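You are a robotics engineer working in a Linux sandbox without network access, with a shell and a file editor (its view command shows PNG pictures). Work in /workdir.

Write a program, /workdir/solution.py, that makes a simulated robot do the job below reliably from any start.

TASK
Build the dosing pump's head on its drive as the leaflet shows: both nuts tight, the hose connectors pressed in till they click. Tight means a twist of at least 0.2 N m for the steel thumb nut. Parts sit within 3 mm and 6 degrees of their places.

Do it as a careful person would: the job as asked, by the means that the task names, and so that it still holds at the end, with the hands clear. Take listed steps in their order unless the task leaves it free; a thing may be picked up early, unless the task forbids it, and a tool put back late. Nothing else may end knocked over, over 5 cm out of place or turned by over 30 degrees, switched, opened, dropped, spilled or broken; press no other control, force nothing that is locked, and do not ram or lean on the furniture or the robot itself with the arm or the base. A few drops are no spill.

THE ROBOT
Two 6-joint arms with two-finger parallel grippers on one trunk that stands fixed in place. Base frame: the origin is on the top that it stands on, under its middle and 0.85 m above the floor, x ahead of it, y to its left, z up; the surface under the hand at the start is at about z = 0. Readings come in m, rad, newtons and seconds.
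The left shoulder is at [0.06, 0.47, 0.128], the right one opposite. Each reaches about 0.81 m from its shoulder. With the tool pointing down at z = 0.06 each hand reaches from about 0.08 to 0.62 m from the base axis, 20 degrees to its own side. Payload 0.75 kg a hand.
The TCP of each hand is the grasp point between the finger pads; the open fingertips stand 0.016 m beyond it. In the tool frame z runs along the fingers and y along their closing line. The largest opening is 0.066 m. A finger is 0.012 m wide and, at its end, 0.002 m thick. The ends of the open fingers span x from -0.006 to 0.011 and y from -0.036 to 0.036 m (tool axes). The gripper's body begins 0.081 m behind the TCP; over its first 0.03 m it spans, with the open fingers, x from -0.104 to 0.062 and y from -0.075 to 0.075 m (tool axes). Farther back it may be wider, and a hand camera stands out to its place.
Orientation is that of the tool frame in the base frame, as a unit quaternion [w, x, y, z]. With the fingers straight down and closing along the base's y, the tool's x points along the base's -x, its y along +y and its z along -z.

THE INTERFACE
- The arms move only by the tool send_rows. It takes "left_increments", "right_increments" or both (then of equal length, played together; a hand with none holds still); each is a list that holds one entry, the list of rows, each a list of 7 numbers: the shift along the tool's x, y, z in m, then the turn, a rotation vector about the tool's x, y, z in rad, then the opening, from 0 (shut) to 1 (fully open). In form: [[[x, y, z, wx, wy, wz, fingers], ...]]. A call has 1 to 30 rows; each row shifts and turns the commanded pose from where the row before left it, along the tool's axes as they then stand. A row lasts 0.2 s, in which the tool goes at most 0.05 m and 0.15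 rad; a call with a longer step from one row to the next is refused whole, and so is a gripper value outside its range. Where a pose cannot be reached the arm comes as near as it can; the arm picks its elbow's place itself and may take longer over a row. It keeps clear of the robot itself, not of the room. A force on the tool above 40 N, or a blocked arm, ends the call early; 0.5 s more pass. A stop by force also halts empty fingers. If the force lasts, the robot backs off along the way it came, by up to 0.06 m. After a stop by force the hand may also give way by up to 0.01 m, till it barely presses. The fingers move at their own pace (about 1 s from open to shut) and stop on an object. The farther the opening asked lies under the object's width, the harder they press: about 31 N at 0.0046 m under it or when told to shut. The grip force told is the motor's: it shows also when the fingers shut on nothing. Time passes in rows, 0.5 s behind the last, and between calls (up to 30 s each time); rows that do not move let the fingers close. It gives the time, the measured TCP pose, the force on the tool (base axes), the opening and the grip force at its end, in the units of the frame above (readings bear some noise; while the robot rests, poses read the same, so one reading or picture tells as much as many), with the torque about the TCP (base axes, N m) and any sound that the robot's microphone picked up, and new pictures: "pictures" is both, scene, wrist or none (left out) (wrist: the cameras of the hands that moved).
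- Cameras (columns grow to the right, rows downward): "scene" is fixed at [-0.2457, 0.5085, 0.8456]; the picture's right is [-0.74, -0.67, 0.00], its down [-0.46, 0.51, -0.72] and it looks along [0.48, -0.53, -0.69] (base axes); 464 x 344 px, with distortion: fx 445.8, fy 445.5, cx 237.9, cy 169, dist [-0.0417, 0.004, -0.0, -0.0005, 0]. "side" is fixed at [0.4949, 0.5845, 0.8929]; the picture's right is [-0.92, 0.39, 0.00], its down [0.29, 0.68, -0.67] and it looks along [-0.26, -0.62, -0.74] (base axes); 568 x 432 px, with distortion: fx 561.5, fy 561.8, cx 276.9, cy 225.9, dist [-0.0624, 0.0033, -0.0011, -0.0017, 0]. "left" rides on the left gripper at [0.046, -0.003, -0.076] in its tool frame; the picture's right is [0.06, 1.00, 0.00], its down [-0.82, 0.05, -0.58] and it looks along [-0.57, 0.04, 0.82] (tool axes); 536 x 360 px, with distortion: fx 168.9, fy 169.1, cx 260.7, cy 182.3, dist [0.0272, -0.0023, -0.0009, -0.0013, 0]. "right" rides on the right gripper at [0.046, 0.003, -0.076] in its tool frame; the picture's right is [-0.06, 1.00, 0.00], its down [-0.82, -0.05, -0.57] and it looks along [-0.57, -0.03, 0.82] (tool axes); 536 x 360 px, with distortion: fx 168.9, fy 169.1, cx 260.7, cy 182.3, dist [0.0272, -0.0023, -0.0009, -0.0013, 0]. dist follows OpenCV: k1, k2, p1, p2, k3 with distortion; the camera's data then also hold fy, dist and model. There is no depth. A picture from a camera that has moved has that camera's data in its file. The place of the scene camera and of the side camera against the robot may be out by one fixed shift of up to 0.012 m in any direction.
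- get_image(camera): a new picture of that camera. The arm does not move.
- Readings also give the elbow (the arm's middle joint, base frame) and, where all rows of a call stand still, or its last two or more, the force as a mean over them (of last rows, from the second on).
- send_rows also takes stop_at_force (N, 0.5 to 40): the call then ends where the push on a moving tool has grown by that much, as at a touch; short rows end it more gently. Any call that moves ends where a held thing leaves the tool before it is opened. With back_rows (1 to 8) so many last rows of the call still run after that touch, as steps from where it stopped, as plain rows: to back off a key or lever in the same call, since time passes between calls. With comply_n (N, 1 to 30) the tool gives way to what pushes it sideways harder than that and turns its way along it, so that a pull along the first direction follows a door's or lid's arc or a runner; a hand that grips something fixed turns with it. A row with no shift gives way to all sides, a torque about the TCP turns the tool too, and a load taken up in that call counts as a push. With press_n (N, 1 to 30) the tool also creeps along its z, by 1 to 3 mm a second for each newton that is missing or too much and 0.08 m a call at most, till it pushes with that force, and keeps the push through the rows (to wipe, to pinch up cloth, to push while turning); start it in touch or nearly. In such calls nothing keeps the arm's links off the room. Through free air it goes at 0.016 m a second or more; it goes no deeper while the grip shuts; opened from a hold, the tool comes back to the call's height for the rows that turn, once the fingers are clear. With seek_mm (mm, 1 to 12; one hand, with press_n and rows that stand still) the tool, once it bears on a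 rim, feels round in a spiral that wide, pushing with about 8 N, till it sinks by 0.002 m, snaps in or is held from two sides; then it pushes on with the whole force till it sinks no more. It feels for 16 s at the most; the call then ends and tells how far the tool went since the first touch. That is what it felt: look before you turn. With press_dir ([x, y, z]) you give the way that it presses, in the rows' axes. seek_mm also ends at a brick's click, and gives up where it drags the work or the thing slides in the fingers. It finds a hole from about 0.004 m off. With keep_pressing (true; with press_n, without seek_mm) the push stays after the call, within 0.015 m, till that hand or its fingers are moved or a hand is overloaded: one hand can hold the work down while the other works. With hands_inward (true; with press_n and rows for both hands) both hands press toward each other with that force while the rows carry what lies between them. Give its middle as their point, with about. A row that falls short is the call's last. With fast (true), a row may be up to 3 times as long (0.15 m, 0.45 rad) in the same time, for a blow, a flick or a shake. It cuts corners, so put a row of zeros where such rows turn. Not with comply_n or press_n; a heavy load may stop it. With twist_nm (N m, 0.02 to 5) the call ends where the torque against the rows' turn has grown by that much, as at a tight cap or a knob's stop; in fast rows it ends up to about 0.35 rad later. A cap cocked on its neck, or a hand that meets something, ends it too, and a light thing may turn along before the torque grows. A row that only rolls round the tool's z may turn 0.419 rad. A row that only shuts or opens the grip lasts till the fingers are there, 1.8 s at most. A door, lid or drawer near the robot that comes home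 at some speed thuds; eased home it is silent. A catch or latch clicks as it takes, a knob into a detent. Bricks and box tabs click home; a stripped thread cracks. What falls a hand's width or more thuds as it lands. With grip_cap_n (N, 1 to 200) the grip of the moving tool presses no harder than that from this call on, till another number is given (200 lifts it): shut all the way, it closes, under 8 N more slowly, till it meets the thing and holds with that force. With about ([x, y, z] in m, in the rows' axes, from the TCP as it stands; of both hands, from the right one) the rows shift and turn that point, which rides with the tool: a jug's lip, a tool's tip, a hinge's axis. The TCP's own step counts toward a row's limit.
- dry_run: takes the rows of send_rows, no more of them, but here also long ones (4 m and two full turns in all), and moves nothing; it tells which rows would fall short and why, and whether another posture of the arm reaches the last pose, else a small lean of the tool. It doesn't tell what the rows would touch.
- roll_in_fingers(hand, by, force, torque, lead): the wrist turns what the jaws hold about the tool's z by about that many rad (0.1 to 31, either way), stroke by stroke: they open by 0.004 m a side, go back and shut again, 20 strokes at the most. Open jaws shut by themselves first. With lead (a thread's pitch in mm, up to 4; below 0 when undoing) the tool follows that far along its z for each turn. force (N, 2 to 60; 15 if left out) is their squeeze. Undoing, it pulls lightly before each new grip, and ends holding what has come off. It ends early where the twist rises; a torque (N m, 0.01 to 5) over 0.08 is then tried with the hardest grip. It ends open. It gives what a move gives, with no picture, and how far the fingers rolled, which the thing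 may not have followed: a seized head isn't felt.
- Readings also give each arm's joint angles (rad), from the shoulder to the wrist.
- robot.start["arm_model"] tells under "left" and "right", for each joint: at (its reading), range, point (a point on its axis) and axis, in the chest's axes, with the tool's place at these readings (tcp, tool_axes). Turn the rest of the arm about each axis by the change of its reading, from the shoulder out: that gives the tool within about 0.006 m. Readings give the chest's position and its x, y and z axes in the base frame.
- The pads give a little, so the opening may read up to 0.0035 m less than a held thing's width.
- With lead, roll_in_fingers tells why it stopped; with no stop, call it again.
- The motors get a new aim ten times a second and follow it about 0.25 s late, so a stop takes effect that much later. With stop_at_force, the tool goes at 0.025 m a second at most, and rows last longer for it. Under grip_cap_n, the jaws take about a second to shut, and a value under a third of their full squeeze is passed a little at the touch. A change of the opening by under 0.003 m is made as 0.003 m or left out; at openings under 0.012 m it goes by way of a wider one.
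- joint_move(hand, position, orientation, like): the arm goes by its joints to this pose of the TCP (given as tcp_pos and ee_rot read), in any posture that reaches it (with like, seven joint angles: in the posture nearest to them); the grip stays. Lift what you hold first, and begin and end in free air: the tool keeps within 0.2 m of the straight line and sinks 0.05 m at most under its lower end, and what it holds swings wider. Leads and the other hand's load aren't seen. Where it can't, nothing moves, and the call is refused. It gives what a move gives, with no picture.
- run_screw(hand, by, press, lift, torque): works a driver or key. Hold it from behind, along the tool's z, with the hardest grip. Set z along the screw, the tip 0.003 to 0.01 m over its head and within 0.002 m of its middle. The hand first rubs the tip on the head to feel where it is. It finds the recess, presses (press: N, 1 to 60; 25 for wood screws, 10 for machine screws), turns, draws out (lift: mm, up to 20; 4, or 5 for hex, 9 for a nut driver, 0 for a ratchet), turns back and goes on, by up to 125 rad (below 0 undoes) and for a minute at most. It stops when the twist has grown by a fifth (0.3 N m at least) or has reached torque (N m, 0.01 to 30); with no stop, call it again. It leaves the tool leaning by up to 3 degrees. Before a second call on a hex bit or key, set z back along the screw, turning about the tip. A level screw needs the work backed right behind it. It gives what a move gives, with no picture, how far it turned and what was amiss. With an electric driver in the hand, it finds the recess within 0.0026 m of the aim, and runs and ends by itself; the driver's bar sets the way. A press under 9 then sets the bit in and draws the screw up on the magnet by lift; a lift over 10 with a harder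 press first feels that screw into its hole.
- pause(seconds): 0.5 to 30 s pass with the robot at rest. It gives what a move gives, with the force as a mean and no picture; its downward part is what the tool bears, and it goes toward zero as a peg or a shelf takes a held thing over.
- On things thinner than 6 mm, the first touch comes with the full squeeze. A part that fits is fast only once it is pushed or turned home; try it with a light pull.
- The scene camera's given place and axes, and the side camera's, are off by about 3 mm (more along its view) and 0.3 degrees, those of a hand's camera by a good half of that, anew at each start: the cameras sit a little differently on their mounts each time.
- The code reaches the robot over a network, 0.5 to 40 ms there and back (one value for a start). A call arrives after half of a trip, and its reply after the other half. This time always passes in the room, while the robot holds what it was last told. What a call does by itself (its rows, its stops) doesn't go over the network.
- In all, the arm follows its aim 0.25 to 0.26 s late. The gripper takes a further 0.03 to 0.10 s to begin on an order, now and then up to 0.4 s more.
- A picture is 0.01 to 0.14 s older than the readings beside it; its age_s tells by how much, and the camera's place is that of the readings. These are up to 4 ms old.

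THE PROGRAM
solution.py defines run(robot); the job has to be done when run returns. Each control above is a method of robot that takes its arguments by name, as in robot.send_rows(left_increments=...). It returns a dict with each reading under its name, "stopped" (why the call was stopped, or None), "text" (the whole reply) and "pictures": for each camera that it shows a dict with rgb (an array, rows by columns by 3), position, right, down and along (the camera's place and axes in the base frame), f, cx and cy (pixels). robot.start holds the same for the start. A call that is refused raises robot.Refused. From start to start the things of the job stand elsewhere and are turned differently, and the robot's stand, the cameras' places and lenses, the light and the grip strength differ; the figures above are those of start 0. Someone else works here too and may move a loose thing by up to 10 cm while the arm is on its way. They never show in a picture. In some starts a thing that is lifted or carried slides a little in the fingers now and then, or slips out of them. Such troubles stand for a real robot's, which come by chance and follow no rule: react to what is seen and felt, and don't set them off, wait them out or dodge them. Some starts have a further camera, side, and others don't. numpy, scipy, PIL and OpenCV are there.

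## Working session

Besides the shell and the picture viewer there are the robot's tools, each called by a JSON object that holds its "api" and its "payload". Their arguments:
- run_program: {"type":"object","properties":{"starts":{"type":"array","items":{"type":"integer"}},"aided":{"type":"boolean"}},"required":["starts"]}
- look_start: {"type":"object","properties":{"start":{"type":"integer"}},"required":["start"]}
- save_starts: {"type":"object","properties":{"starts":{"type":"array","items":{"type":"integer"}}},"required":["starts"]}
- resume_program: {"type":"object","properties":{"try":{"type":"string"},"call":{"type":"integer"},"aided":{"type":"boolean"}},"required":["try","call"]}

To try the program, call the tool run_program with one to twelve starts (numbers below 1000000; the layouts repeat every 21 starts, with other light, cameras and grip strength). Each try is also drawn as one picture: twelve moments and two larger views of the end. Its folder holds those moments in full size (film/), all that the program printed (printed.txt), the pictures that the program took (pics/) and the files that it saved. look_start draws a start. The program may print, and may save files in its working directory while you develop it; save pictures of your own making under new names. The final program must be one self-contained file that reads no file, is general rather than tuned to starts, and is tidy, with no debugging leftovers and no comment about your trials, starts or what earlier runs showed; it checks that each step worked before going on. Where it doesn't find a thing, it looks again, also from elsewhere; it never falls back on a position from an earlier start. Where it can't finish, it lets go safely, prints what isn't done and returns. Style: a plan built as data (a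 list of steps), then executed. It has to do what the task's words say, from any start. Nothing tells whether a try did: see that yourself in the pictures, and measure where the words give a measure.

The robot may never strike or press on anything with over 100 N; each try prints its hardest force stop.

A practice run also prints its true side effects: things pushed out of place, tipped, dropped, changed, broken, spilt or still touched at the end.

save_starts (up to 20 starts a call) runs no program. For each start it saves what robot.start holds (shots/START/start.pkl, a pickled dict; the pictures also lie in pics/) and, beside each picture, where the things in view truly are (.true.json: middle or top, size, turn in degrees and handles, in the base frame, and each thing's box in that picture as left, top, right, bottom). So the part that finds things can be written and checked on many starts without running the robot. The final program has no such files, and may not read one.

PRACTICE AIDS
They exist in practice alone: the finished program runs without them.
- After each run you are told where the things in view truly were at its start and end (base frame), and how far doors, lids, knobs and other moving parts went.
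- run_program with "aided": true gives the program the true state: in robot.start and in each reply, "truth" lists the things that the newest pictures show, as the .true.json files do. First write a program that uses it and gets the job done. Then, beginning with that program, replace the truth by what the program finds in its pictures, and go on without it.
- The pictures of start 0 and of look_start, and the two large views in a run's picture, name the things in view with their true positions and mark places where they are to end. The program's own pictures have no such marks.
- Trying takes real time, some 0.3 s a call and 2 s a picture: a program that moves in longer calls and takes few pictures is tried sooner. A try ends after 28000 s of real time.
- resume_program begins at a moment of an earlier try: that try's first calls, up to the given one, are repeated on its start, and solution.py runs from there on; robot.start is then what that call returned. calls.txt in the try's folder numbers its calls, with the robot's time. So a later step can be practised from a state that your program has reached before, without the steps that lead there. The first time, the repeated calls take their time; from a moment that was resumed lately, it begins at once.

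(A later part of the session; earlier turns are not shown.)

```bash
cd /workdir && cat s/10_geo.py s/20_shape.py
```

```text
"""Builds the dosing pump's head on its drive, as the leaflet shows.

Lengths are in mm and angles in rad. Places are given in the station frame: its origin lies on the
table under the drive's shaft, x points away from the robot, y to the left and z up.
"""
from dataclasses import dataclass, field
from functools import cache, cached_property
from itertools import product

import cv2
import numpy as np
from scipy.ndimage import gaussian_filter1d, maximum_filter

X, Y, Z = np.eye(3)
DEG = np.pi / 180
HANDS = ('right', 'left')


class Failed(Exception):
    """A step did not work out."""


# ---------------------------------------------------------------------------------- geometry

def turn(vector):
    return cv2.Rodrigues(np.array(vector, float))[0]


def turn_vector(R):
    return cv2.Rodrigues(np.ascontiguousarray(R))[0].ravel()


def unit(v):
    return v / np.maximum(np.linalg.norm(v, axis=-1, keepdims=True), 1e-12)


def length(v):
    return float(np.linalg.norm(v))


def angle(a, b):
    return float(np.arccos(np.clip(unit(a) @ unit(b), -1, 1)))


def heading(v):
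    return float(np.arctan2(v[1], v[0]))


def wrap(a, period=2 * np.pi):
    return (a + period / 2) % period - period / 2


def swing(a, b):
    """The shortest turn that takes direction a to direction b."""
    axis = np.cross(a, b)
    return turn(unit(axis if length(axis) > 1e-9 else np.cross(a, [.3, .5, .8])) * angle(a, b))


def pose(place=(0, 0, 0), R=np.eye(3)):
    T = np.eye(4)
    T[:3, :3], T[:3, 3] = R, place
    return T


def inverse(T):
    return pose(-T[:3, :3].T @ T[:3, 3], T[:3, :3].T)


def apply(T, points):
    return points @ T[:3, :3].T + T[:3, 3]


def shifted(T, shift):
    return pose(T[:3, 3] + shift, T[:3, :3])


def nudged(T, twist):
    """T shifted by twist[:3] and turned about its own origin by twist[3:]."""
    return pose(T[:3, 3] + twist[:3], turn(twist[3:]) @ T[:3, :3])


def twist_to(A, B):
    return np.r_[B[:3, 3] - A[:3, 3], turn_vector(B[:3, :3] @ A[:3, :3].T)]


def facing(yaw, pitch=0.0):
    """Tool axes with the fingers down and the camera looking toward yaw; pitch tips them forward."""
    return turn(yaw * Z) @ turn(-pitch * Y) @ np.diag([-1.0, 1.0, -1.0])


def spread(*deviations):
    return np.diag(np.square(np.concatenate([np.atleast_1d(d) for d in deviations]), dtype=float))


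def rectangle(half_x, half_y, x=0.0, y=0.0):
    return [(x + i * half_x, y + j * half_y) for i, j in ((-1, -1), (1, -1), (1, 1), (-1, 1))]


# ------------------------------------------------------------------------------------ shapes

# How the inner side of an edge differs from its outer side, as weights on red, green and blue.
CUES = {'bright': (1 / 3, 1 / 3, 1 / 3), 'dark': (-1 / 3, -1 / 3, -1 / 3), 'red': (1, -.5, -.5),
        'green': (-.6, 1.2, -.6), 'blue': (-.5, -.5, 1), 'not red': (-.8, 0, 0),
        'not blue': (0, 0, -.8), 'cream': (.6, .4, -.3), 'any': (0, 0, 0), 'stripe': (0, 0, 0)}
CUE = {name: i for i, name in enumerate(CUES)} | {None: -1}
CUE_WEIGHTS = np.array(list(CUES.values()), np.float32)


class Shape:
    """Edges that show in a picture, and solids that hide things and stand in the hand's way.

    An edge lies between two faces. It has one cue for when it is the outline (one face shows) and
    one for when it is a crease (both show).
    """

    def __init__(self):
        self.edges, self.barrels, self.boxes, self.posts = np.zeros((0, 14)), [], [], []

    def _add(self, points, along, face, side, outline, crease):
        columns = [np.broadcast_to(v, points.shape) for v in (points, along, face, side)]
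        cues = np.broadcast_to([CUE[outline], CUE[crease]], (len(points), 2))
        self.edges = np.vstack([self.edges, np.hstack(columns + [cues])])

    def line(self, a, b, face, side, outline, crease, count):
        a, b = np.array(a, float), np.array(b, float)
        self._add(a + (np.arange(count)[:, None] + .5) / count * (b - a), unit(b - a), face, side, outline, crease)

    def rim(self, centre, radius, face, outline, crease, count, arc=(0, 2 * np.pi), outward=1):
        a = arc[0] + (np.arange(count) + .5) / count * (arc[1] - arc[0])
        out = np.c_[np.cos(a), np.sin(a), 0 * a]
        self._add(centre + radius * out, np.cross(Z, out), face, outward * out, outline, crease)

    def spot(self, centre, radius, face, cue, count):
        """A round mark or hole in a flat face."""
        self.rim(centre, radius, face, None, cue, count, outward=1e-3)

    def border(self, corners, z, face, outline, crease, counts, trim, outward=1):
        for i, (a, b) in enumerate(zip(corners, corners[1:] + corners[:1])):
            a, b = np.r_[a, z], np.r_[b, z]
            along = unit(b - a)
            self.line(a + trim * along, b - trim * along, face, outward * np.cross(along, Z), outline, crease,
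                      counts[i % len(counts)])

    def barrel(self, centre, low, high, cue, count):
        """The two outlines of an upright round wall; low and high are (z, radius)."""
        share = (np.arange(count) + .5) / count
        z, radius = (np.array(low) + share[:, None] * np.subtract(high, low)).T
        self.barrels.append((np.array(centre, float), z, radius, (high[1] - low[1]) / (high[0] - low[0]), CUE[cue]))

    def box(self, low, high):
        self.boxes.append((np.minimum(low, high).astype(float), np.maximum(low, high).astype(float)))

    def post(self, centre, radius, low, high):
        self.posts.append((np.array(centre, float), radius, low, high))

    def contour(self, eye):
        """Edge points that face the eye: their places, directions, outward directions and cues."""
        points, along, face, side = np.hsplit(self.edges[:, :12], 4)
        sight = unit(eye - points)
        flat = np.linalg.norm(side, axis=1) < .5
        a = (face * sight).sum(1)
        b = np.where(flat, a, (side * sight).sum(1))
        both = (a > 0) & (b > 0)
        cue = np.where(both, self.edges[:, 13], np.where((a > 0) | (b > 0), self.edges[:, 12], -1))
        cue[(abs(a) < .1) | (abs(b) < .08)] = -1
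        rows = [np.c_[points, along, np.where(both[:, None], unit(side), face + side), cue]]
        for centre, z, radius, slope, cue in self.barrels:
            away = eye[:2] - centre
            cosine = (radius + slope * (eye[2] - z)) / max(length(away), 1e-6)
            for sign in (1, -1):
                a = heading(away) + sign * np.arccos(np.clip(cosine, -1, 1))
                out = np.c_[np.cos(a), np.sin(a), 0 * a]
                rows.append(np.c_[centre + radius[:, None] * out[:, :2], z, Z + slope * out, out,
                                  np.where(abs(cosine) < .9, cue, -1)])
        rows = np.vstack(rows)
        rows = rows[rows[:, 9] >= 0]
        return rows[:, :3], rows[:, 3:6], rows[:, 6:9], rows[:, 9].astype(int)

    def hides(self, points, eye, margin):
        sight = eye - points
        sight[abs(sight) < 1e-9] = 1e-9
        hidden = np.zeros(len(points), bool)
        for low, high in self.boxes:
            a, b = (low - margin - points) / sight, (high + margin - points) / sight
            hidden |= np.minimum(np.maximum(a, b).min(1), 1) > np.maximum(np.minimum(a, b).max(1), 0) + 1e-6
        for centre, radius, low, high in self.posts:
            off = points[:, :2] - centre
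            square, mixed = (sight[:, :2] ** 2).sum(1), (off * sight[:, :2]).sum(1)
            root = np.sqrt(np.maximum(mixed ** 2 - square * ((off ** 2).sum(1) - (radius + margin) ** 2), 0))
            a, b = (low - margin - points[:, 2]) / sight[:, 2], (high + margin - points[:, 2]) / sight[:, 2]
            enter = np.maximum((-mixed - root) / square, np.minimum(a, b))
            leave = np.minimum((-mixed + root) / square, np.maximum(a, b))
            hidden |= np.minimum(leave, 1) > np.maximum(enter, 0) + 1e-6
        return hidden

    def distance(self, points):
        """How far each point is from the solids; negative inside."""
        beyond = [np.maximum(low - points, points - high) for low, high in self.boxes]
        beyond += [np.c_[np.linalg.norm(points[:, :2] - centre, axis=1) - radius,
                         np.maximum(low - points[:, 2], points[:, 2] - high)]
                   for centre, radius, low, high in self.posts]
        return np.min([np.linalg.norm(np.maximum(b, 0), axis=1) + np.minimum(b.max(1), 0) for b in beyond], axis=0)

    @cached_property
    def bounds(self):
        return self.skin.min(0), self.skin.max(0)

    @cached_property
    def skin(self):
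        """Points on the solids' edges."""
        ring = np.c_[np.cos(np.arange(12) * np.pi / 6), np.sin(np.arange(12) * np.pi / 6)]
        points = [np.c_[centre + radius * ring, np.full(12, z)]
                  for centre, radius, low, high in self.posts for z in (low, high)]
        for low, high in self.boxes:
            steps = [np.linspace(a, b, min(int((b - a) / 14) + 2, 12)) for a, b in zip(low, high)]
            points.append(np.array(list(product(steps[0], steps[1], (low[2], high[2])))))
        return np.vstack(points)


BOARD_TOP, DRIVE_TOP, SHAFT_TOP, STUD_TOP = 8.0, 70.0, 109.0, 126.0
BOARD_LOW, BOARD_HIGH = np.array([-145.0, -310.0]), np.array([105.0, 310.0])
STUDS = [np.array([0.0, -49.0]), np.array([0.0, 49.0])]
PORTS = [np.array([-52.0, -46.0]), np.array([-52.0, 46.0])]
PINS = [20.5 * np.array(way) for way in ((1, 0), (0, 1), (-1, 0), (0, -1))]


def station_shape():
    """The drive with its studs, the board under it and the small block on the board."""
    s = Shape()
    s.border(rectangle(69.2, 74.3, x=-5.3), 69.2, Z, 'bright', None, [20], trim=8)
    s.border(rectangle(120, 305, x=-20), BOARD_TOP, Z, None, 'stripe', [24, 60], trim=6, outward=1e-3)
    for stud in STUDS:
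        s.barrel(stud, (74, 2.7), (110, 2.7), 'dark', 8)
        s.post(stud, 2.8, DRIVE_TOP, STUD_TOP)
    s.box((-74.5, -74.3, 0), (64, 74.3, 69))
    s.box((-82, -60, 15), (-74, 60, 60))
    s.box((*BOARD_LOW, -10), (*BOARD_HIGH, BOARD_TOP))
    s.box((-107.5, -292, 0), (-82.5, -223, 20))
    s.post((0, 0), 6.5, DRIVE_TOP, SHAFT_TOP)
    return s


def shaft_shape():
    s = Shape()
    sides = [-Y, X, Y, -X]
    for i, corner in enumerate(rectangle(5, 5)):
        s.line((*corner, 78), (*corner, 103), sides[i - 1], sides[i], 'any', 'any', 10)
    s.box((-5, -5, DRIVE_TOP), (5, 5, 107))
    return s


def wheel_shape(colour, pins):
    """The rotor (with pins) or the disc (with holes for them); the origin is the plate's middle."""
    s = Shape()
    s.rim((0, 0, 4.4), 28, Z, colour, 'bright', 48)
    s.rim((0, 0, -4.4), 28, -Z, colour, None, 48)
    s.border(rectangle(5.3, 5.3), 4.4, Z, None, 'not ' + colour, [4], trim=1.2, outward=1e-3)
    s.post((0, 0), 28, -4.4, 4.4)
    for pin in PINS:
        if pins:
            s.barrel(pin, (9, 2.7), (24, 2.7), 'any', 6)
            s.post(pin, 2.7, 4, 29)
        else:
            s.spot((*pin, 4.4), 3.25, Z, 'not ' + colour, 10)
    return s


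def ring_shape(radius, height, bore, face_cue, wall_cue):
    """A roller or a nut; the origin is its middle."""
    s = Shape()
    for face in (Z, -Z):
        s.rim(face * height / 2, radius, face, face_cue, 'any', 26)
        s.spot(face * height / 2, bore, face, 'dark', 12)
    s.barrel((0, 0), (2 - height / 2, radius), (height / 2 - 2, radius), wall_cue, 5)
    s.post((0, 0), radius, -height / 2, height / 2)
    return s


def cassette_shape():
    """The origin lies in its underside, on the shaft's axis."""
    s = Shape()
    for side, stud, port in zip((-1, 1), STUDS, PORTS):
        s.spot((*stud, 39), 2.9, Z, 'dark', 12)
        s.spot((*port, 39), 9.16, Z, 'bright', 24)
        s.spot((*port, 39), 3.5, Z, 'dark', 12)
        s.line((-60, side * 33.45, 39), (0, side * 33.45, 39), Z, -side * Y, 'any', 'bright', 12)
        s.line((-60, side * 62.2, 39), (44, side * 62.2, 39), Z, side * Y, 'any', 'bright', 16)
        s.line((-66, side * 36, 39), (-66, side * 57, 39), Z, -X, 'any', 'bright', 5)
        s.line((50, side * 20, 39), (50, side * 56, 39), Z, X, 'any', 'bright', 7)
        s.box((-66, side * 33.5, 0), (50, side * 62, 39))
        s.box((24, side * 24, 0), (50, side * 34, 39))
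    s.rim((0, 0, 39), 33.45, Z, 'any', 'bright', 16, arc=(-np.pi / 2, np.pi / 2), outward=-1)
    s.border(rectangle(6, 16, x=44), 58.5, Z, 'any', 'bright', [3, 8], trim=2)
    s.box((33.5, -34, 0), (50, 34, 39))
    s.box((38, -16, 39), (50, 16, 58.5))
    return s


def cover_shape():
    """The origin is the middle of its underside."""
    s = Shape()
    s.border(rectangle(34, 62), 3, Z, 'any', 'any', [10, 20], trim=9)
    for stud in STUDS:
        s.spot((*stud, 4), 3.2, Z, 'any', 12)
    s.rim((0, 0, 26), 8, Z, 'blue', 'bright', 24)
    s.barrel((0, 0), (8, 8), (24, 8), 'blue', 6)
    s.box((-34, -62, 0), (34, 62, 4))
    s.post((0, 0), 8, 4, 26)
    return s


def connector_shape():
    """The origin is its middle; the plug points down and the barb up."""
    s = Shape()
    s.rim((0, 0, -18), 2.6, -Z, 'green', None, 8)
    s.barrel((0, 0), (-16, 3.3), (-9.5, 3.3), 'green', 4)
    s.rim((0, 0, -8), 6.9, -Z, 'green', None, 20)
    s.barrel((0, 0), (-7, 6.9), (5, 6.9), 'green', 7)
    s.rim((0, 0, 6), 6.9, Z, 'green', None, 20)
    s.barrel((0, 0), (9.5, 3.2), (16.5, 2.1), 'green', 5)
    s.rim((0, 0, 18), 1.7, Z, 'green', None, 6)
    s.post((0, 0), 3.3, -17.5, -8)
    s.post((0, 0), 6.9, -8, 6)
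    s.post((0, 0), 2.1, 6, 17.5)
    return s


def finger_shape():
    """The outline of the open fingers' ends as the hand's camera sees it, in the tool frame."""
    s = Shape()
    lines = [((-4, 34.56, 16), (-12.5, 35.98, -18), (0, -1, 0), 20),
             ((8.14, 37, 17), (12.97, 48.5, -8), (1, 1, 0), 20),
             ((-2, 33.73, 18.3), (3, 33.87, 18.8), (0, -1, 0), 4)]
    for (a, b, out, count), mirror in product(lines, ([1, 1, 1], [1, -1, 1])):
        a, b, out = np.multiply([a, b, out], mirror)
        s.line(a, b, unit([46, 0, -76] - a), 1e-3 * out, None, 'dark', count)
    return s


STATION, SHAFT, FINGERS = station_shape(), shaft_shape(), finger_shape()
SHAPES = {'rotor': wheel_shape('blue', pins=True), 'disc': wheel_shape('red', pins=False),
          'roller': ring_shape(8, 17, 3, 'any', 'any'), 'nut': ring_shape(12.7, 16, 2.9, 'any', 'any'),
          'cassette': cassette_shape(), 'cover': cover_shape(), 'connector': connector_shape()}
```

```bash
cd /workdir && cat s/30_vision.py s/40_calib.py
```

```text
# ------------------------------------------------------------------------------------ vision

# Two convex pieces that enclose one open finger, in the tool frame.
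FINGER_HULLS = [np.array(hull, float) for hull in (
    [(-4, 33.6, 18), (6, 33.6, 19), (-4, 37, 18), (8, 37, 18), (13, 48.5, -8), (9, 40, -41), (12, 60, -35),
     (-21, 42, -55), (-21, 64, -50), (-8, 45, -5)],
    [(9, 40, -38), (12, 62, -35), (22, 42, -50), (22, 66, -50), (19, 41, -42), (19, 66, -42), (22, 42, -58),
     (22, 66, -58), (-22, 42, -58), (-22, 42, -52), (-18, 42, -72), (16, 42, -72), (16, 66, -72)])]
FULL_OPENING = 66.0


class View:
    """A picture together with the pose T of the camera that took it."""

    def __init__(self, picture, T):
        self.image = np.asarray(picture['rgb']).astype(np.float32)
        self.focal = np.array([picture['f'], picture.get('fy', picture['f'])], float)
        self.centre = np.array([picture['cx'], picture['cy']], float)
        self.lens = np.array(picture.get('dist', np.zeros(5)), float)
        self.covered = np.zeros(self.image.shape[:2], np.uint8)
        self.T = T

    @property
    def eye(self):
        return self.T[:3, 3]

    def cover_fingers(self, tool, opening):
        for hull, side in product(FINGER_HULLS, (1, -1)):
            corners = self.project(apply(tool, (hull - (FULL_OPENING - opening) / 2 * Y) * [1, side, 1]))
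            cv2.fillConvexPoly(self.covered, cv2.convexHull(np.round(corners).astype(np.int32)), 1)
        self.covered = cv2.dilate(self.covered, np.ones((7, 7), np.uint8))

    def project(self, points):
        local = (points - self.eye) @ self.T[:3, :3]
        depth = np.maximum(local[..., 2], 1)
        x, y = local[..., 0] / depth, local[..., 1] / depth
        square = np.minimum(x * x + y * y, 6)
        k1, k2, p1, p2 = self.lens[:4]
        radial = 1 + k1 * square + k2 * square ** 2
        return np.stack([x * radial + 2 * p1 * x * y + p2 * (square + 2 * x * x),
                         y * radial + 2 * p2 * x * y + p1 * (square + 2 * y * y)], -1) * self.focal + self.centre

    def rays(self, pixels):
        matrix = np.array([[self.focal[0], 0, self.centre[0]], [0, self.focal[1], self.centre[1]], [0, 0, 1]])
        flat = cv2.undistortPoints(np.array(pixels, float).reshape(-1, 1, 2), matrix, self.lens).reshape(-1, 2)
        return unit(np.c_[flat, np.ones(len(flat))] @ self.T[:3, :3].T)

    def on_level(self, pixels, z):
        rays = self.rays(pixels)
        return self.eye + rays * ((z - self.eye[2]) / np.minimum(rays[:, 2], -1e-3))[:, None]

    def shows(self, points, blockers=()):
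        """Which points lie in the picture, behind neither the fingers nor the blockers."""
        pixels = self.project(points)
        seen = ((points - self.eye) @ self.T[:3, 2] > 20) & (pixels > 3).all(-1)
        seen &= (pixels < np.array(self.covered.shape[::-1]) - 4).all(-1)
        seen[seen] = self.covered[pixels[seen][:, 1].astype(int), pixels[seen][:, 0].astype(int)] == 0
        for shape, T in blockers:
            back = inverse(T)
            seen[seen] = ~shape.hides(apply(back, points[seen]), apply(back, self.eye), 0.7)
        return seen

    def colours(self, pixels):
        pixels = pixels.astype(np.float32)
        return cv2.remap(self.image, pixels[..., 0], pixels[..., 1], cv2.INTER_CUBIC, borderMode=cv2.BORDER_REPLICATE)

    def nearest_edges(self, pixels, normals, cues, reach):
        """Looks along each normal for an edge of the right kind: how far off it is, and how strong."""
        steps = np.arange(-reach - 2, reach + 2.01, .5)
        across = pixels[:, None] + steps[None, :, None] * normals[:, None]
        along = (normals[:, ::-1] * [1, -1])[:, None]
        profile = (self.colours(across - along) + self.colours(across) + self.colours(across + along)) / 3
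        fall = -2 * gaussian_filter1d(profile, 1.2, axis=1, order=1, mode='nearest')
        answer = (fall * CUE_WEIGHTS[cues][:, None]).sum(2)
        plain, stripe = cues == CUE['any'], cues == CUE['stripe']
        answer[plain] = np.sqrt((fall[plain] ** 2).mean(2))
        answer[stripe] = -8 * gaussian_filter1d(profile[stripe].mean(2), 2, axis=1, order=2, mode='nearest')
        before, here, after, steps = answer[:, 3:-5], answer[:, 4:-4], answer[:, 5:-3], steps[4:-4]
        merit = np.where((here > before) & (here >= after), np.sqrt(np.maximum(here, 0)), 0)
        best = (merit * np.exp(-(steps / reach) ** 2)).argmax(1)
        before, here, after, merit = (a[np.arange(len(best)), best] for a in (before, here, after, merit))
        fine = .25 * np.clip((after - before) / np.maximum(2 * here - before - after, 1e-6), -1, 1)
        return steps[best] + fine, np.where(merit > 0, here, 0)

    def match(self, shape, T, blockers, reach):
        """Pairs the shape's visible edge points with edges in the picture."""
        eye = apply(inverse(T), self.eye)
        points, along, out, cues = shape.contour(eye)
        seen = self.shows(apply(T, points), blockers) & ~shape.hides(points, eye, -0.6)
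        if seen.sum() < 4:
            return None
        points = points[seen]
        pixels = self.project(apply(T, points))
        normals = unit((self.project(apply(T, points + .1 * along[seen])) - pixels)[:, ::-1] * [1, -1])
        normals *= np.sign(((self.project(apply(T, points + .1 * out[seen])) - pixels) * normals).sum(1))[:, None]
        offsets, strength = self.nearest_edges(pixels, normals, cues[seen], reach)
        return points, pixels + offsets[:, None] * normals, normals, np.clip((strength - 1.5) / 5, 0, 1)


@dataclass
class Fit:
    T: np.ndarray
    score: float          # share of the visible edge points that met an edge in the picture
    count: int            # number of visible edge points
    weight: np.ndarray    # what the edges alone tell about the twist: inverse covariance
    pull: np.ndarray      # ... and the weight times the twist that they still ask for


def fit_shape(shape, start, views, prior, reaches, blockers=(), pivot=(0, 0, 0), guess=None):
    """Moves the shape from its start until its edges lie on those in the pictures.

    prior is the covariance of the twist about pivot, a point in the shape's frame. The search
    begins at guess, if there is one.
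    """
    anchor, back = start @ pose(pivot), pose(-np.array(pivot, float))
    stiffness, here = np.linalg.inv(prior), anchor if guess is None else guess @ pose(pivot)
    weight, pull, hits = np.zeros((6, 6)), np.zeros(6), np.zeros(0)
    for reach in reaches:
        matches = [(view, view.match(shape, here @ back, blockers, reach)) for view in views]
        matches = [(view, found) for view, found in matches if found]
        if not matches:
            return Fit(start, 0.0, 0, np.zeros((6, 6)), np.zeros(6))
        for tolerance in np.maximum(reach * np.array([.5, .35, .25]), .45):
            rows, misses, trust = [], [], []
            for view, (points, pixels, normals, strength) in matches:
                points = apply(here @ back, points)
                seen = view.project(points)
                slope = ((view.project(points + .01 * np.eye(3)[:, None]) - seen) * normals).sum(2).T / .01
                rows.append(np.c_[slope, np.cross(points - here[:3, 3], slope)])
                misses.append(((pixels - seen) * normals).sum(1))
                trust.append(strength)
            rows, misses, trust = np.vstack(rows), np.concatenate(misses), np.concatenate(trust)
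            hits = trust / (1 + (misses / .9) ** 4)
            trust = trust / (1 + (misses / tolerance) ** 2) ** 2 / (2 * tolerance) ** 2
            weight, pull = rows.T @ (trust[:, None] * rows), rows.T @ (trust * misses)
            step = np.linalg.solve(weight + stiffness, pull + stiffness @ twist_to(here, anchor))
            here, pull = nudged(here, step), pull - weight @ step
    return Fit(here @ back, float(hits.mean()), len(hits), weight, pull)


# ------------------------------------------------------------------ kinematics and calibration

JOINTS = [0, 1, 3, 4, 5, 6]      # the readings that belong to the six real joints
READING_NOISE = 0.9e-3
HAND_CENTRE = 120.0              # the hand's weight acts this far behind the TCP


def rotation_of(quaternion):
    w, *axis = unit(np.array(quaternion, float))
    return turn(unit(np.array(axis)) * 2 * np.arctan2(length(axis), w))


def straightened(columns):
    u, _, v = np.linalg.svd(np.array(columns, float).T)
    return u @ v


class Chain:
    """The joints of one arm, in the base frame."""

    def __init__(self, start, hand):
        model, chest = start['arm_model'][hand], np.array(start['chest position'])
        self.zero = np.array(model['at'])[JOINTS]
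        self.limits = np.array(model['range'])[JOINTS]
        self.points = 1000 * (np.array(model['point'])[JOINTS] + chest)
        self.axes = unit(np.array(model['axis'], float)[JOINTS])
        self.home = pose(1000 * (np.array(model['tcp']) + chest), straightened(model['tool_axes']))

    def forward(self, q):
        """The tool's pose, and the axis of each joint with a point on it."""
        R, shift, axes, points = np.eye(3), np.zeros(3), np.empty((6, 3)), np.empty((6, 3))
        for i in range(6):
            axes[i], points[i] = R @ self.axes[i], R @ self.points[i] + shift
            R = R @ turn(self.axes[i] * (q[i] - self.zero[i]))
            shift = points[i] - R @ self.points[i]
        return pose(shift, R) @ self.home, axes, points

    def levers(self, q):
        """The lever that the hand's weight has about each joint, in m."""
        T, axes, points = self.forward(q)
        arm = T[:3, 3] - HAND_CENTRE * T[:3, 2] - points
        return (axes[:, 1] * arm[:, 0] - axes[:, 0] * arm[:, 1]) / 1000

    def inverse(self, goal, q):
        """Joint angles near q that reach the goal, or None."""
        for _ in range(14):
            T, axes, points = self.forward(q)
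            miss = twist_to(T, goal)
            if length(miss[:3]) < .02 and length(miss[3:]) < 1e-4:
                return q
            step = np.linalg.solve(joint_twists(axes, points, T[:3, 3]) + 1e-9 * np.eye(6), miss)
            q = q + step / max(1, abs(step).max() / .5)
        return None

    def usual_posture(self, goal):
        """A guess at the joint angles, with the elbow up and the forearm not rolled."""
        wrist = goal[:3, 3] - 200 * goal[:3, 2]
        q = np.array([heading(wrist - self.points[0]) * np.sign(self.axes[0, 2]), 0.2, 1.5, 0.0, 1.3, 0.0])
        T, axes, _ = self.forward(q)
        R = T[:3, :3]
        q[5] = heading(R.T @ swing(goal[:3, 2], R[:, 2]) @ goal[:3, 0]) * np.sign(axes[5] @ R[:, 2])
        return q


def joint_twists(axes, points, place):
    return np.vstack([np.cross(axes, place - points).T, axes.T])


class Calibration:
    """Where the station stands, and how the hands truly lie against their readings.

    The unknowns are the station's x, y and yaw in the base frame and, for each arm, the offsets of
    its six joints, the sag of shoulder, elbow and wrist, and the twist of its camera on its mount.
    """
    SAGGING = np.array([[0, 1, 0, 0, 0, 0], [0, 0, 1, 0, 0, 0], [0, 0, 0, 1, 1, 0]], float).T
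    ARM_SPREAD = np.r_[[.02] * 3, [.03] * 2, .04, [.012] * 3, [1.5] * 3, [.004] * 3]

    def __init__(self, start):
        self.chains = {hand: Chain(start, hand) for hand in HANDS}
        self.mounts, self.sightings = {}, []
        arm = np.r_[np.zeros(6), 0, -.025, -.012, np.zeros(6)]
        self.expected = np.r_[np.zeros(3), arm, arm]
        self.deviation = np.r_[30, 30, .1, self.ARM_SPREAD, self.ARM_SPREAD]
        for hand in HANDS:
            picture = start['pictures'][hand]
            camera = pose(1000 * np.array(picture['position']),
                          straightened([picture[axis] for axis in ('right', 'down', 'along')]))
            tool = pose(1000 * np.array(start[hand + '_tcp_pos']), rotation_of(start[hand + '_ee_rot']))
            self.mounts[hand] = inverse(tool) @ camera
        self.values, self.covariance = self.expected.copy(), spread(self.deviation)

    @staticmethod
    def _columns(hand):
        first = 3 + 15 * HANDS.index(hand)
        return slice(first, first + 15)

    @property
    def base(self):
        """The base frame's pose in the station frame."""
        return inverse(pose((*self.values[:2], 0), turn(self.values[2] * Z)))

    def set_station(self, place, yaw):
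        self.values[:3] = self.expected[:3] = (*place[:2], yaw)

    def check_mount(self, hand, picture):
        """Corrects the camera's place on the hand by where the open fingers show in its picture."""
        view = View(picture, self.mounts[hand])
        fit = fit_shape(FINGERS, np.eye(4), [view], spread([2] * 3, [1e-5] * 3), (6, 4, 2.5, 1.5))
        if fit.score > .75:
            self.mounts[hand] = inverse(fit.T) @ view.T
            self.deviation[self._columns(hand)][9:12] = .4
        return fit.score > .75

    def mount(self, hand):
        twist = self.values[self._columns(hand)][9:]
        return self.mounts[hand] @ pose(twist[:3], turn(twist[3:]))

    def _bend(self, hand, q):
        values = self.values[self._columns(hand)]
        return values[:6] + self.chains[hand].levers(q) * (self.SAGGING @ values[6:9])

    def links(self, hand, q):
        """The tool's true pose at readings q, and the joints' axes with a point on each."""
        T, axes, points = self.chains[hand].forward(q + self._bend(hand, q))
        base = self.base
        return base @ T, axes @ base[:3, :3].T, apply(base, points)

    def readings(self, hand, goal, near=None):
        """The joint readings at which the tool truly has the goal pose, or None."""
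        chain, goal = self.chains[hand], inverse(self.base) @ goal
        q = chain.inverse(goal, chain.usual_posture(goal) if near is None else near + self._bend(hand, near))
        if q is None:
            return None
        if near is None:
            q[5] = wrap(q[5])
        return q - self._bend(hand, q - self._bend(hand, q))

    def camera(self, hand, q):
        """The camera's pose, how it depends on the unknowns, and its covariance from the readings."""
        tool, axes, points = self.links(hand, q)
        T = tool @ self.mount(hand)
        joints = joint_twists(axes, points, T[:3, 3])
        slope = np.zeros((6, len(self.values)))
        slope[:3, :2] = -self.base[:3, :2]
        slope[:, 2] = np.r_[-np.cross(Z, T[:3, 3]), -Z]
        slope[:, self._columns(hand)] = np.c_[joints, joints * self.chains[hand].levers(q) @ self.SAGGING,
                                              np.kron(np.eye(2), T[:3, :3])]
        return T, slope, READING_NOISE ** 2 * joints @ joints.T + spread([.25] * 3, [5e-4] * 3)

    def learn(self, hand, q, T, covariance):
        """Takes in a measured camera pose and solves for the unknowns anew."""
        self.sightings.append((hand, q, T, covariance))
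        for _ in range(3 if len(self.sightings) < 12 else 1):
            weight = np.diag(self.deviation ** -2.0)
            pull = weight @ (self.expected - self.values)
            for hand, q, T, covariance in self.sightings:
                predicted, slope, noise = self.camera(hand, q)
                miss, trust = twist_to(predicted, T), np.linalg.inv(covariance + noise)
                doubt = np.linalg.inv(covariance + noise + slope @ self.covariance @ slope.T)
                trust /= 1 + miss @ doubt @ miss / 30
                weight += slope.T @ trust @ slope
                pull += slope.T @ trust @ miss
            self.values += np.linalg.solve(weight, pull)
        self.covariance = np.linalg.inv(weight)

    def locate(self, hand, q, picture, opening, blockers, unloaded=True):
        """A view whose camera pose is fitted to the station's edges, and the score of that fit."""
        T, slope, noise = self.camera(hand, q)
        view = View(picture, T)
        view.cover_fingers(T @ inverse(self.mount(hand)), opening)
        prior = 2 * (noise + slope @ self.covariance @ slope.T)
        if not unloaded:
            prior += spread([1.5] * 3, [.008] * 3)
        doubt = view.focal[0] * (np.sqrt(np.trace(prior[3:, 3:])) + np.sqrt(np.trace(prior[:3, :3])) / 250)
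        reaches = [r for r in (18, 13, 9, 6, 4) if r < 2.5 * doubt] + [3, 2, 1.5]
        sizes, ways = np.linalg.eigh(prior[3:, 3:])
        rolls = (0, -1, 1, -2, 2) if sizes[2] > .015 ** 2 else (0,)
        guesses = [nudged(pose(view.eye), np.r_[0, 0, 0, .7 * roll * np.sqrt(sizes[2]) * ways[:, 2]]) @ pose(-view.eye)
                   for roll in rolls]
        fit = max((fit_shape(STATION, np.eye(4), [view], prior, reaches, blockers, view.eye, guess)
                   for guess in guesses), key=lambda fit: fit.score)
        if fit.score < .5 or fit.count < 20:
            return view, 0.0
        view.T = inverse(fit.T) @ T
        if unloaded:
            covariance = np.linalg.inv(fit.weight + np.linalg.inv(spread([30] * 3, [.2] * 3)))
            self.learn(hand, q, nudged(view.T, -covariance @ fit.pull), covariance)
        return view, fit.score
```

```bash
cd /workdir && cat s/50_arm.py s/60_plan.py
```

```text
# ------------------------------------------------------------------------------------ motion

ROW_SHIFT, ROW_TURN = 45.0, 0.135      # what a row covers at full speed
FRICTION = np.array([3.7, 9.6, 8.0, 3.3, 3.9, 3.7]) * 1e-3


class Arm:
    """One arm. Its joints rest short of their aims by friction and weight: the lag. Each move
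    adds the lag that is to be expected, and corrects that figure by where the joints came to rest."""

    def __init__(self, robot, hand, calibration):
        self.robot, self.hand, self.calibration = robot, hand, calibration
        self.chain = calibration.chains[hand]
        self.reply = robot.start
        self.lag = self._play(self.q)[0]
        self.asked_opening = min(self.opening, FULL_OPENING)

    def reading(self, name):
        return self.reply[f'{self.hand}_{name}']

    @property
    def q(self):
        return np.array(self.reading('joint angles'))[JOINTS]

    @property
    def opening(self):
        return 1000 * self.reading('opening')

    @property
    def tool(self):
        return self.tool_at(self.q)

    def tool_at(self, q):
        return self.calibration.links(self.hand, q)[0]

    def solve(self, goal, near=None):
        """Joint readings that reach the goal with some room left in every joint, or None."""
        q = self.calibration.readings(self.hand, goal, near)
        if q is None or (q < self.chain.limits[:, 0] + .1).any() or (q > self.chain.limits[:, 1] - .1).any():
            return None
        return q if q[0] < 1.29 and q[2] > .38 and q[4] > .2 else None

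    def _play(self, q):
        """The middle and the half width of the band in which each joint's lag lies."""
        lever = self.chain.levers(q)
        middle = np.array([0, 1 - 40 * lever[1], -8.3, -100 * lever[3], -90 * lever[4], 0]) * 1e-3
        return middle, FRICTION + np.array([0, .03 * (lever[1] - .35), 0, 0, 0, 0])

    def line(self, goal, speed=ROW_SHIFT, start=None):
        """The joint readings, row by row, of a straight move."""
        q = self.q if start is None else start
        T, path = self.tool_at(q), []
        twist = twist_to(T, goal)
        count = int(np.ceil(max(length(twist[:3]) / speed, length(twist[3:]) / ROW_TURN, 1)))
        for share in np.arange(1, count + 1) / count:
            q = self.calibration.readings(self.hand, nudged(T, share * twist), q)
            if q is None:
                raise Failed('a pose is out of reach')
            path.append(q)
        return path

    def sweep(self, goal, start=None):
        """The joint readings, row by row, of a move on which the joints turn together."""
        start = self.q if start is None else start
        shares = np.linspace(0, 1, 9)
        poses = [self.chain.forward(start + share * (goal - start))[0] for share in shares]
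        twists = [twist_to(a, b) for a, b in zip(poses, poses[1:])]
        rows = np.cumsum([0] + [max(length(t[:3]) / ROW_SHIFT, length(t[3:]) / ROW_TURN, 1e-6) for t in twists])
        marks = np.linspace(0, rows[-1], int(np.ceil(rows[-1])) + 1)[1:]
        return [start + share * (goal - start) for share in np.interp(marks, rows, shares)]

    def follow(self, path, opening=None, touching=False):
        """Runs along the path and comes gently to rest; touching says that something may hold it up."""
        if opening is not None:
            self.asked_opening = opening
        last = path[-1] - ([self.q] + path)[-2]
        if abs(last).max() > .02:
            path = path[:-1] + [path[-1] - .4 * last, path[-1] - .1 * last, path[-1]]
        else:
            path = path + path[-1:]
        start = q = self.q
        middle, band = self._play(q)
        side = np.clip((self.lag - middle) / band, -1, 1)
        aims = [q + self.lag]
        for goal in path:
            side = np.clip(side + (goal - q) / 5e-4, -1, 1)
            middle, band = self._play(goal)
            aims.append(goal + middle + side * band)
            q = goal
        rows = self._rows([self.chain.forward(aim)[0] for aim in aims])
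        for first in range(0, len(rows), 30):
            self.send(rows[first:first + 30])
        self.lag = aims[-1] - self.q
        if not touching:
            slid = (abs(self.q - start) > 4e-3) & (abs(side) == 1)
            usual = np.where(slid, middle + side * band, np.clip(self.lag, middle - band, middle + band))
            self.lag += .7 * (usual - self.lag)

    def _rows(self, aims):
        rows = []
        for a, b in zip(aims, aims[1:]):
            twist = twist_to(a, b)
            count = int(np.ceil(max(length(twist[:3]) / 49.5, length(twist[3:]) / .149, 1)))
            for share in np.arange(count) / count:
                axes = nudged(a, share * twist)[:3, :3]
                rows.append([*(twist[:3] @ axes / count / 1000), *(twist[3:] @ axes / count)])
        return rows

    def send(self, rows, **options):
        grip = float(np.clip(self.asked_opening / FULL_OPENING, 0, 1))
        rows = [[float(value) for value in row] + [grip] for row in rows]
        self.reply = self.robot.send_rows(**{self.hand + '_increments': [rows]}, pictures='none', **options)
        if (self.reply['stopped'] or 'out of reach' in self.reply['text']) and not options:
            self.lag = np.zeros(6)
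            raise Failed(f'the {self.hand} arm was stopped ({self.reply["stopped"] or "out of reach"})')

    def go(self, goal, speed=ROW_SHIFT, **options):
        self.follow(self.line(goal, speed), **options)

    def roll(self, to, step, first=(), **options):
        """Rolls the wrist alone to the reading to, after the rows in first; tells whether it got there."""
        count = max(int(np.ceil(abs(to - self.q[5]) / step)), 1)
        start, way = self.q, np.sign(to - self.q[5])
        amount = to + way * FRICTION[5] - start[5] - self.lag[5]
        self.send(list(first) + [[0, 0, 0, 0, 0, amount / count]] * count, **options)
        self.lag += start - self.q + amount * np.eye(6)[5]
        if self.reply['stopped']:
            self.lag = np.zeros(6)
        return not self.reply['stopped']

    def set_fingers(self, opening):
        self.asked_opening = opening
        self.send([[0] * 6])

    def picture(self):
        return self.robot.get_image(camera=self.hand)['pictures'][self.hand]


# ---------------------------------------------------------------------------------- planning

FINGER_END, PAD_MIDDLE, PAD_HALF_WIDTH = 18.0, 1.0, 6.0     # in the tool frame
APPROACH = 32.0                 # the straight stretch before a grip


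@dataclass(eq=False)
class Part:
    kind: str
    T: np.ndarray
    mounted: bool = False

    @property
    def shape(self):
        return SHAPES[self.kind]

    @property
    def body(self):
        return self.shape, self.T

    @property
    def place(self):
        return self.T[:3, 3]

    @property
    def tilt(self):
        return angle(self.T[:3, 2], Z)


@dataclass(frozen=True)
class Handle:
    """Where a kind of part is held."""
    centre: tuple       # in the part's frame
    width: float
    dip: float          # how far the fingers' ends may reach below the centre
    play: float         # room beside each finger as it comes down
    yaws: tuple         # of the tool about the part's axis, in degrees
    tilts: tuple        # of the tool about its closing line, in degrees


ANY_YAW = tuple(range(0, 360, 15))
HANDLES = {'rotor': Handle((0, 0, 0), 56, 3, 5, ANY_YAW, (0, 12, -12, 24, -24)),
           'disc': Handle((0, 0, 0), 56, 3, 5, ANY_YAW, (0, 12, -12, 24, -24)),
           'roller': Handle((0, 0, 0), 16, 5, 4.5, ANY_YAW, (0, 15, -15, 30, -30, 45, -42)),
           'nut': Handle((0, 0, 0), 25.4, 4.5, 4.5, ANY_YAW, (0, 15, -15, 30, -30, 45, -42)),
           'cassette': Handle((44, 0, 49), 12, 7, 6, (90, 270), (0, 12, -12, 22, -22, 28, -28, 35, -35)),
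           'cover': Handle((0, 0, 16), 16, 8, 6, ANY_YAW, (0, 12, -12, 22, -22, 30, -30)),
           'connector': Handle((0, 0, 0), 13.8, 5.3, 4.5, (0, 180), (42, -42, 48, -48, 45, -45))}
ROUND = ('roller', 'nut', 'connector')


@cache
def hand_points(opening):
    """Points on the hand in the tool frame, and the room that each of them needs."""
    def block(low, high, step):
        grid = np.array(list(product(*(np.linspace(a, b, int((b - a) / step) + 2) for a, b in zip(low, high)))))
        return grid[(np.isclose(grid, low) | np.isclose(grid, high)).any(1)]

    finger = []
    for back in (0, 4, 8, 13, 18, 24, 31, 39, 47, 55, 63, 74, 86):
        share = min(back / 63, 1)
        finger.append(block((-5 - 23 * share, opening / 2 + 8 * share, FINGER_END - back),
                            (7 + 25 * share, opening / 2 + 3 + 29 * share, FINGER_END - back), 4 + 6 * share))
    finger = np.unique(np.vstack(finger), axis=0)
    points = np.vstack([finger, finger * [1, -1, 1],
                        block((-25, -75, -106), (25, 75, -81), 14),         # rail
                        block((25, -14, -100), (62, 14, -66), 12),          # camera
                        block((-104, -22, -145), (-25, 22, -98), 16),       # bracket
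                        block((-35, -32, -215), (35, 32, -106), 24)])       # motors
    return points, np.interp(FINGER_END - points[:, 2], (0, 20, 100), (.8, 2, 5))


def room_shape():
    """The furniture round the work, in the base frame."""
    s = Shape()
    s.box((-300, -1200, -100), (1200, 1200, 0))             # table
    s.box((228, -1000, 0), (590, -535, 170))                # instrument
    s.box((130, 335, 0), (620, 600, 115))                   # glassware
    s.box((440, 335, 0), (620, 600, 185))
    s.post((0, 0), 52, 0, 600)                              # pole
    for y in (-470, 470):                                   # the arms' feet
        s.post((60, y), 110, 0, 20)
        s.post((60, y), 68, 0, 180)
    return s


def leaflet_shape():
    """The leaning sheet: x runs along its foot, y up the sheet and z out of its face."""
    s = Shape()
    s.border(rectangle(210, 148.5, y=148.5), 0, Z, None, 'bright', [30, 20], trim=6, outward=1e-3)
    s.box((-214, -4, -100), (214, 300, 4))
    return s


ROOM, LEAFLET = room_shape(), leaflet_shape()


def clearance(arm, q, opening, bodies, load=None):
    """The least room to spare between the bodies and the arm at readings q, with its load's points."""
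    tool, _, joints = arm.calibration.links(arm.hand, q)
    points, needed = hand_points(round(opening))
    if load is not None:
        points, needed = np.vstack([points, load]), np.r_[needed, np.zeros(len(load))]
    points = np.vstack([apply(tool, points), np.linspace(joints[2], joints[4], 8)])
    needed = np.r_[needed, np.full(8, 45)]
    least = 60.0
    for shape, T in bodies:
        local = apply(inverse(T), points)
        near = ((local > shape.bounds[0] - 60) & (local < shape.bounds[1] + 60)).all(1)
        if near.any():
            least = min(least, (shape.distance(local[near]) - needed[near]).min())
    return least


@dataclass
class Transfer:
    """A way to carry a part to a goal in one grip."""
    arm: Arm
    grip: np.ndarray        # the tool's pose in the part's frame
    opening: float
    goal: np.ndarray        # the part's pose at the end
    cost: float


def grips(part, tilts):
    """Poses of the tool in the part's frame, with the opening to come down with and a cost."""
    handle = HANDLES[part.kind]
    ends = (np.eye(3), turn(np.pi * Y)) if part.kind in ('roller', 'nut') and part.tilt > 1.2 else (np.eye(3),)
    for end, yaw, tilt in product(ends, handle.yaws, tilts):
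        R = end @ facing(yaw * DEG, tilt * DEG)
        axes = part.T[:3, :3] @ R
        lean = angle(axes[:, 2], -Z)
        if lean < 52 * DEG and abs(axes[2, 1]) < (.35 if part.tilt < .4 else .1):
            slant = min(lean, abs(tilt) * DEG) if part.tilt < .4 else lean
            beyond = (handle.dip - PAD_HALF_WIDTH * np.sin(slant)) / np.cos(slant)
            pinch = [PAD_MIDDLE * (part.kind != 'nut'), 0, FINGER_END - beyond]
            yield pose(handle.centre - R @ pinch, R), handle.width + 2 * handle.play, abs(tilt) / 20


def posture_cost(arm, q):
    """Grows as the arm nears a stretched elbow, a straight wrist or the end of the wrist's roll."""
    return 8 * max(.7 - q[2], 0) + 4 * max(.6 - q[4], 0) + 3 * max(abs(q[5]) - 2.3, 0) + .2 * abs(q[5]) + .3 * abs(q[3])


def stance_cost(arm, tool, away, opening, bodies):
    """The cost of taking up the tool pose from a place that is shifted by away; None if it can't be."""
    q = arm.solve(tool)
    outer = None if q is None else arm.solve(shifted(tool, away), q)
    if outer is None:
        return None
    room = clearance(arm, q, opening, bodies)
    if room < 0:
        return None
    room = min(room + 4, clearance(arm, (q + outer) / 2, opening, bodies), clearance(arm, outer, opening, bodies))
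    upright = [body for body in bodies if body[0] is not ROOM and body[0] is not STATION]
    room = min(room + 3, clearance(arm, q, opening, upright))
    return None if room < 0 else max(posture_cost(arm, q), posture_cost(arm, outer)) + 12 / (2 + room)


def plan_transfer(arms, part, goals, rise, bodies, tilts):
    """The cheapest way to take the part to one of the goals, coming down on it from rise above."""
    best, known = None, {}
    for (grip, opening, cost), arm in product(sorted(grips(part, tilts), key=lambda g: g[2]), arms):
        if best and cost >= best.cost:
            break
        pick = part.T @ grip
        taking = stance_cost(arm, pick, -APPROACH * pick[:3, 2], opening, bodies)
        if taking is None or best and cost + taking >= best.cost:
            continue
        for goal in goals:
            put = goal @ grip
            if put[2, 2] > -np.cos(52 * DEG):
                continue
            key = (arm.hand, *np.round(put[:3, 3]), *np.round(put[:3, :3].ravel(), 2))
            if key not in known:
                known[key] = stance_cost(arm, put, rise * Z, HANDLES[part.kind].width + 6, bodies)
            if known[key] is not None:
                total = cost + taking + known[key] + .4 * length(twist_to(pick, put)[3:])
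                if not best or total < best.cost:
                    best = Transfer(arm, grip, opening, goal, total)
    return best


def plan_travel(arm, start, goal, opening, bodies, load):
    """A path between two postures that goes as high as it must to keep clear."""
    def raised(q, height):
        while arm.tool_at(q)[2, 3] < height and q[1] > -1.2:
            q = q - [0, .04, 0, 0, -.03 * (q[4] < 1.9), 0]
        return q

    def room(path):
        dense = [a + share * (b - a) for a, b in zip([start] + path, path) for share in (.5, 1)]
        return min(clearance(arm, q, opening, bodies, load) for q in dense)

    wanted = min(16, *(clearance(arm, q, opening, bodies, load) - 2 for q in (start, goal)))
    options = []
    for height in (0, 90, 130, 170, 210, 250, 300):
        up, over = raised(start, height), raised(goal, height)
        path = [q for a, b in ((start, up), (up, over), (over, goal)) if a is not b for q in arm.sweep(b, a)]
        options.append((room(path), path))
        if options[-1][0] >= wanted:
            return path
    spare, path = max(options, key=lambda option: option[0])
    if spare < min(wanted, 2):
        raise Failed('there is no clear way for the hand')
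    return path
```

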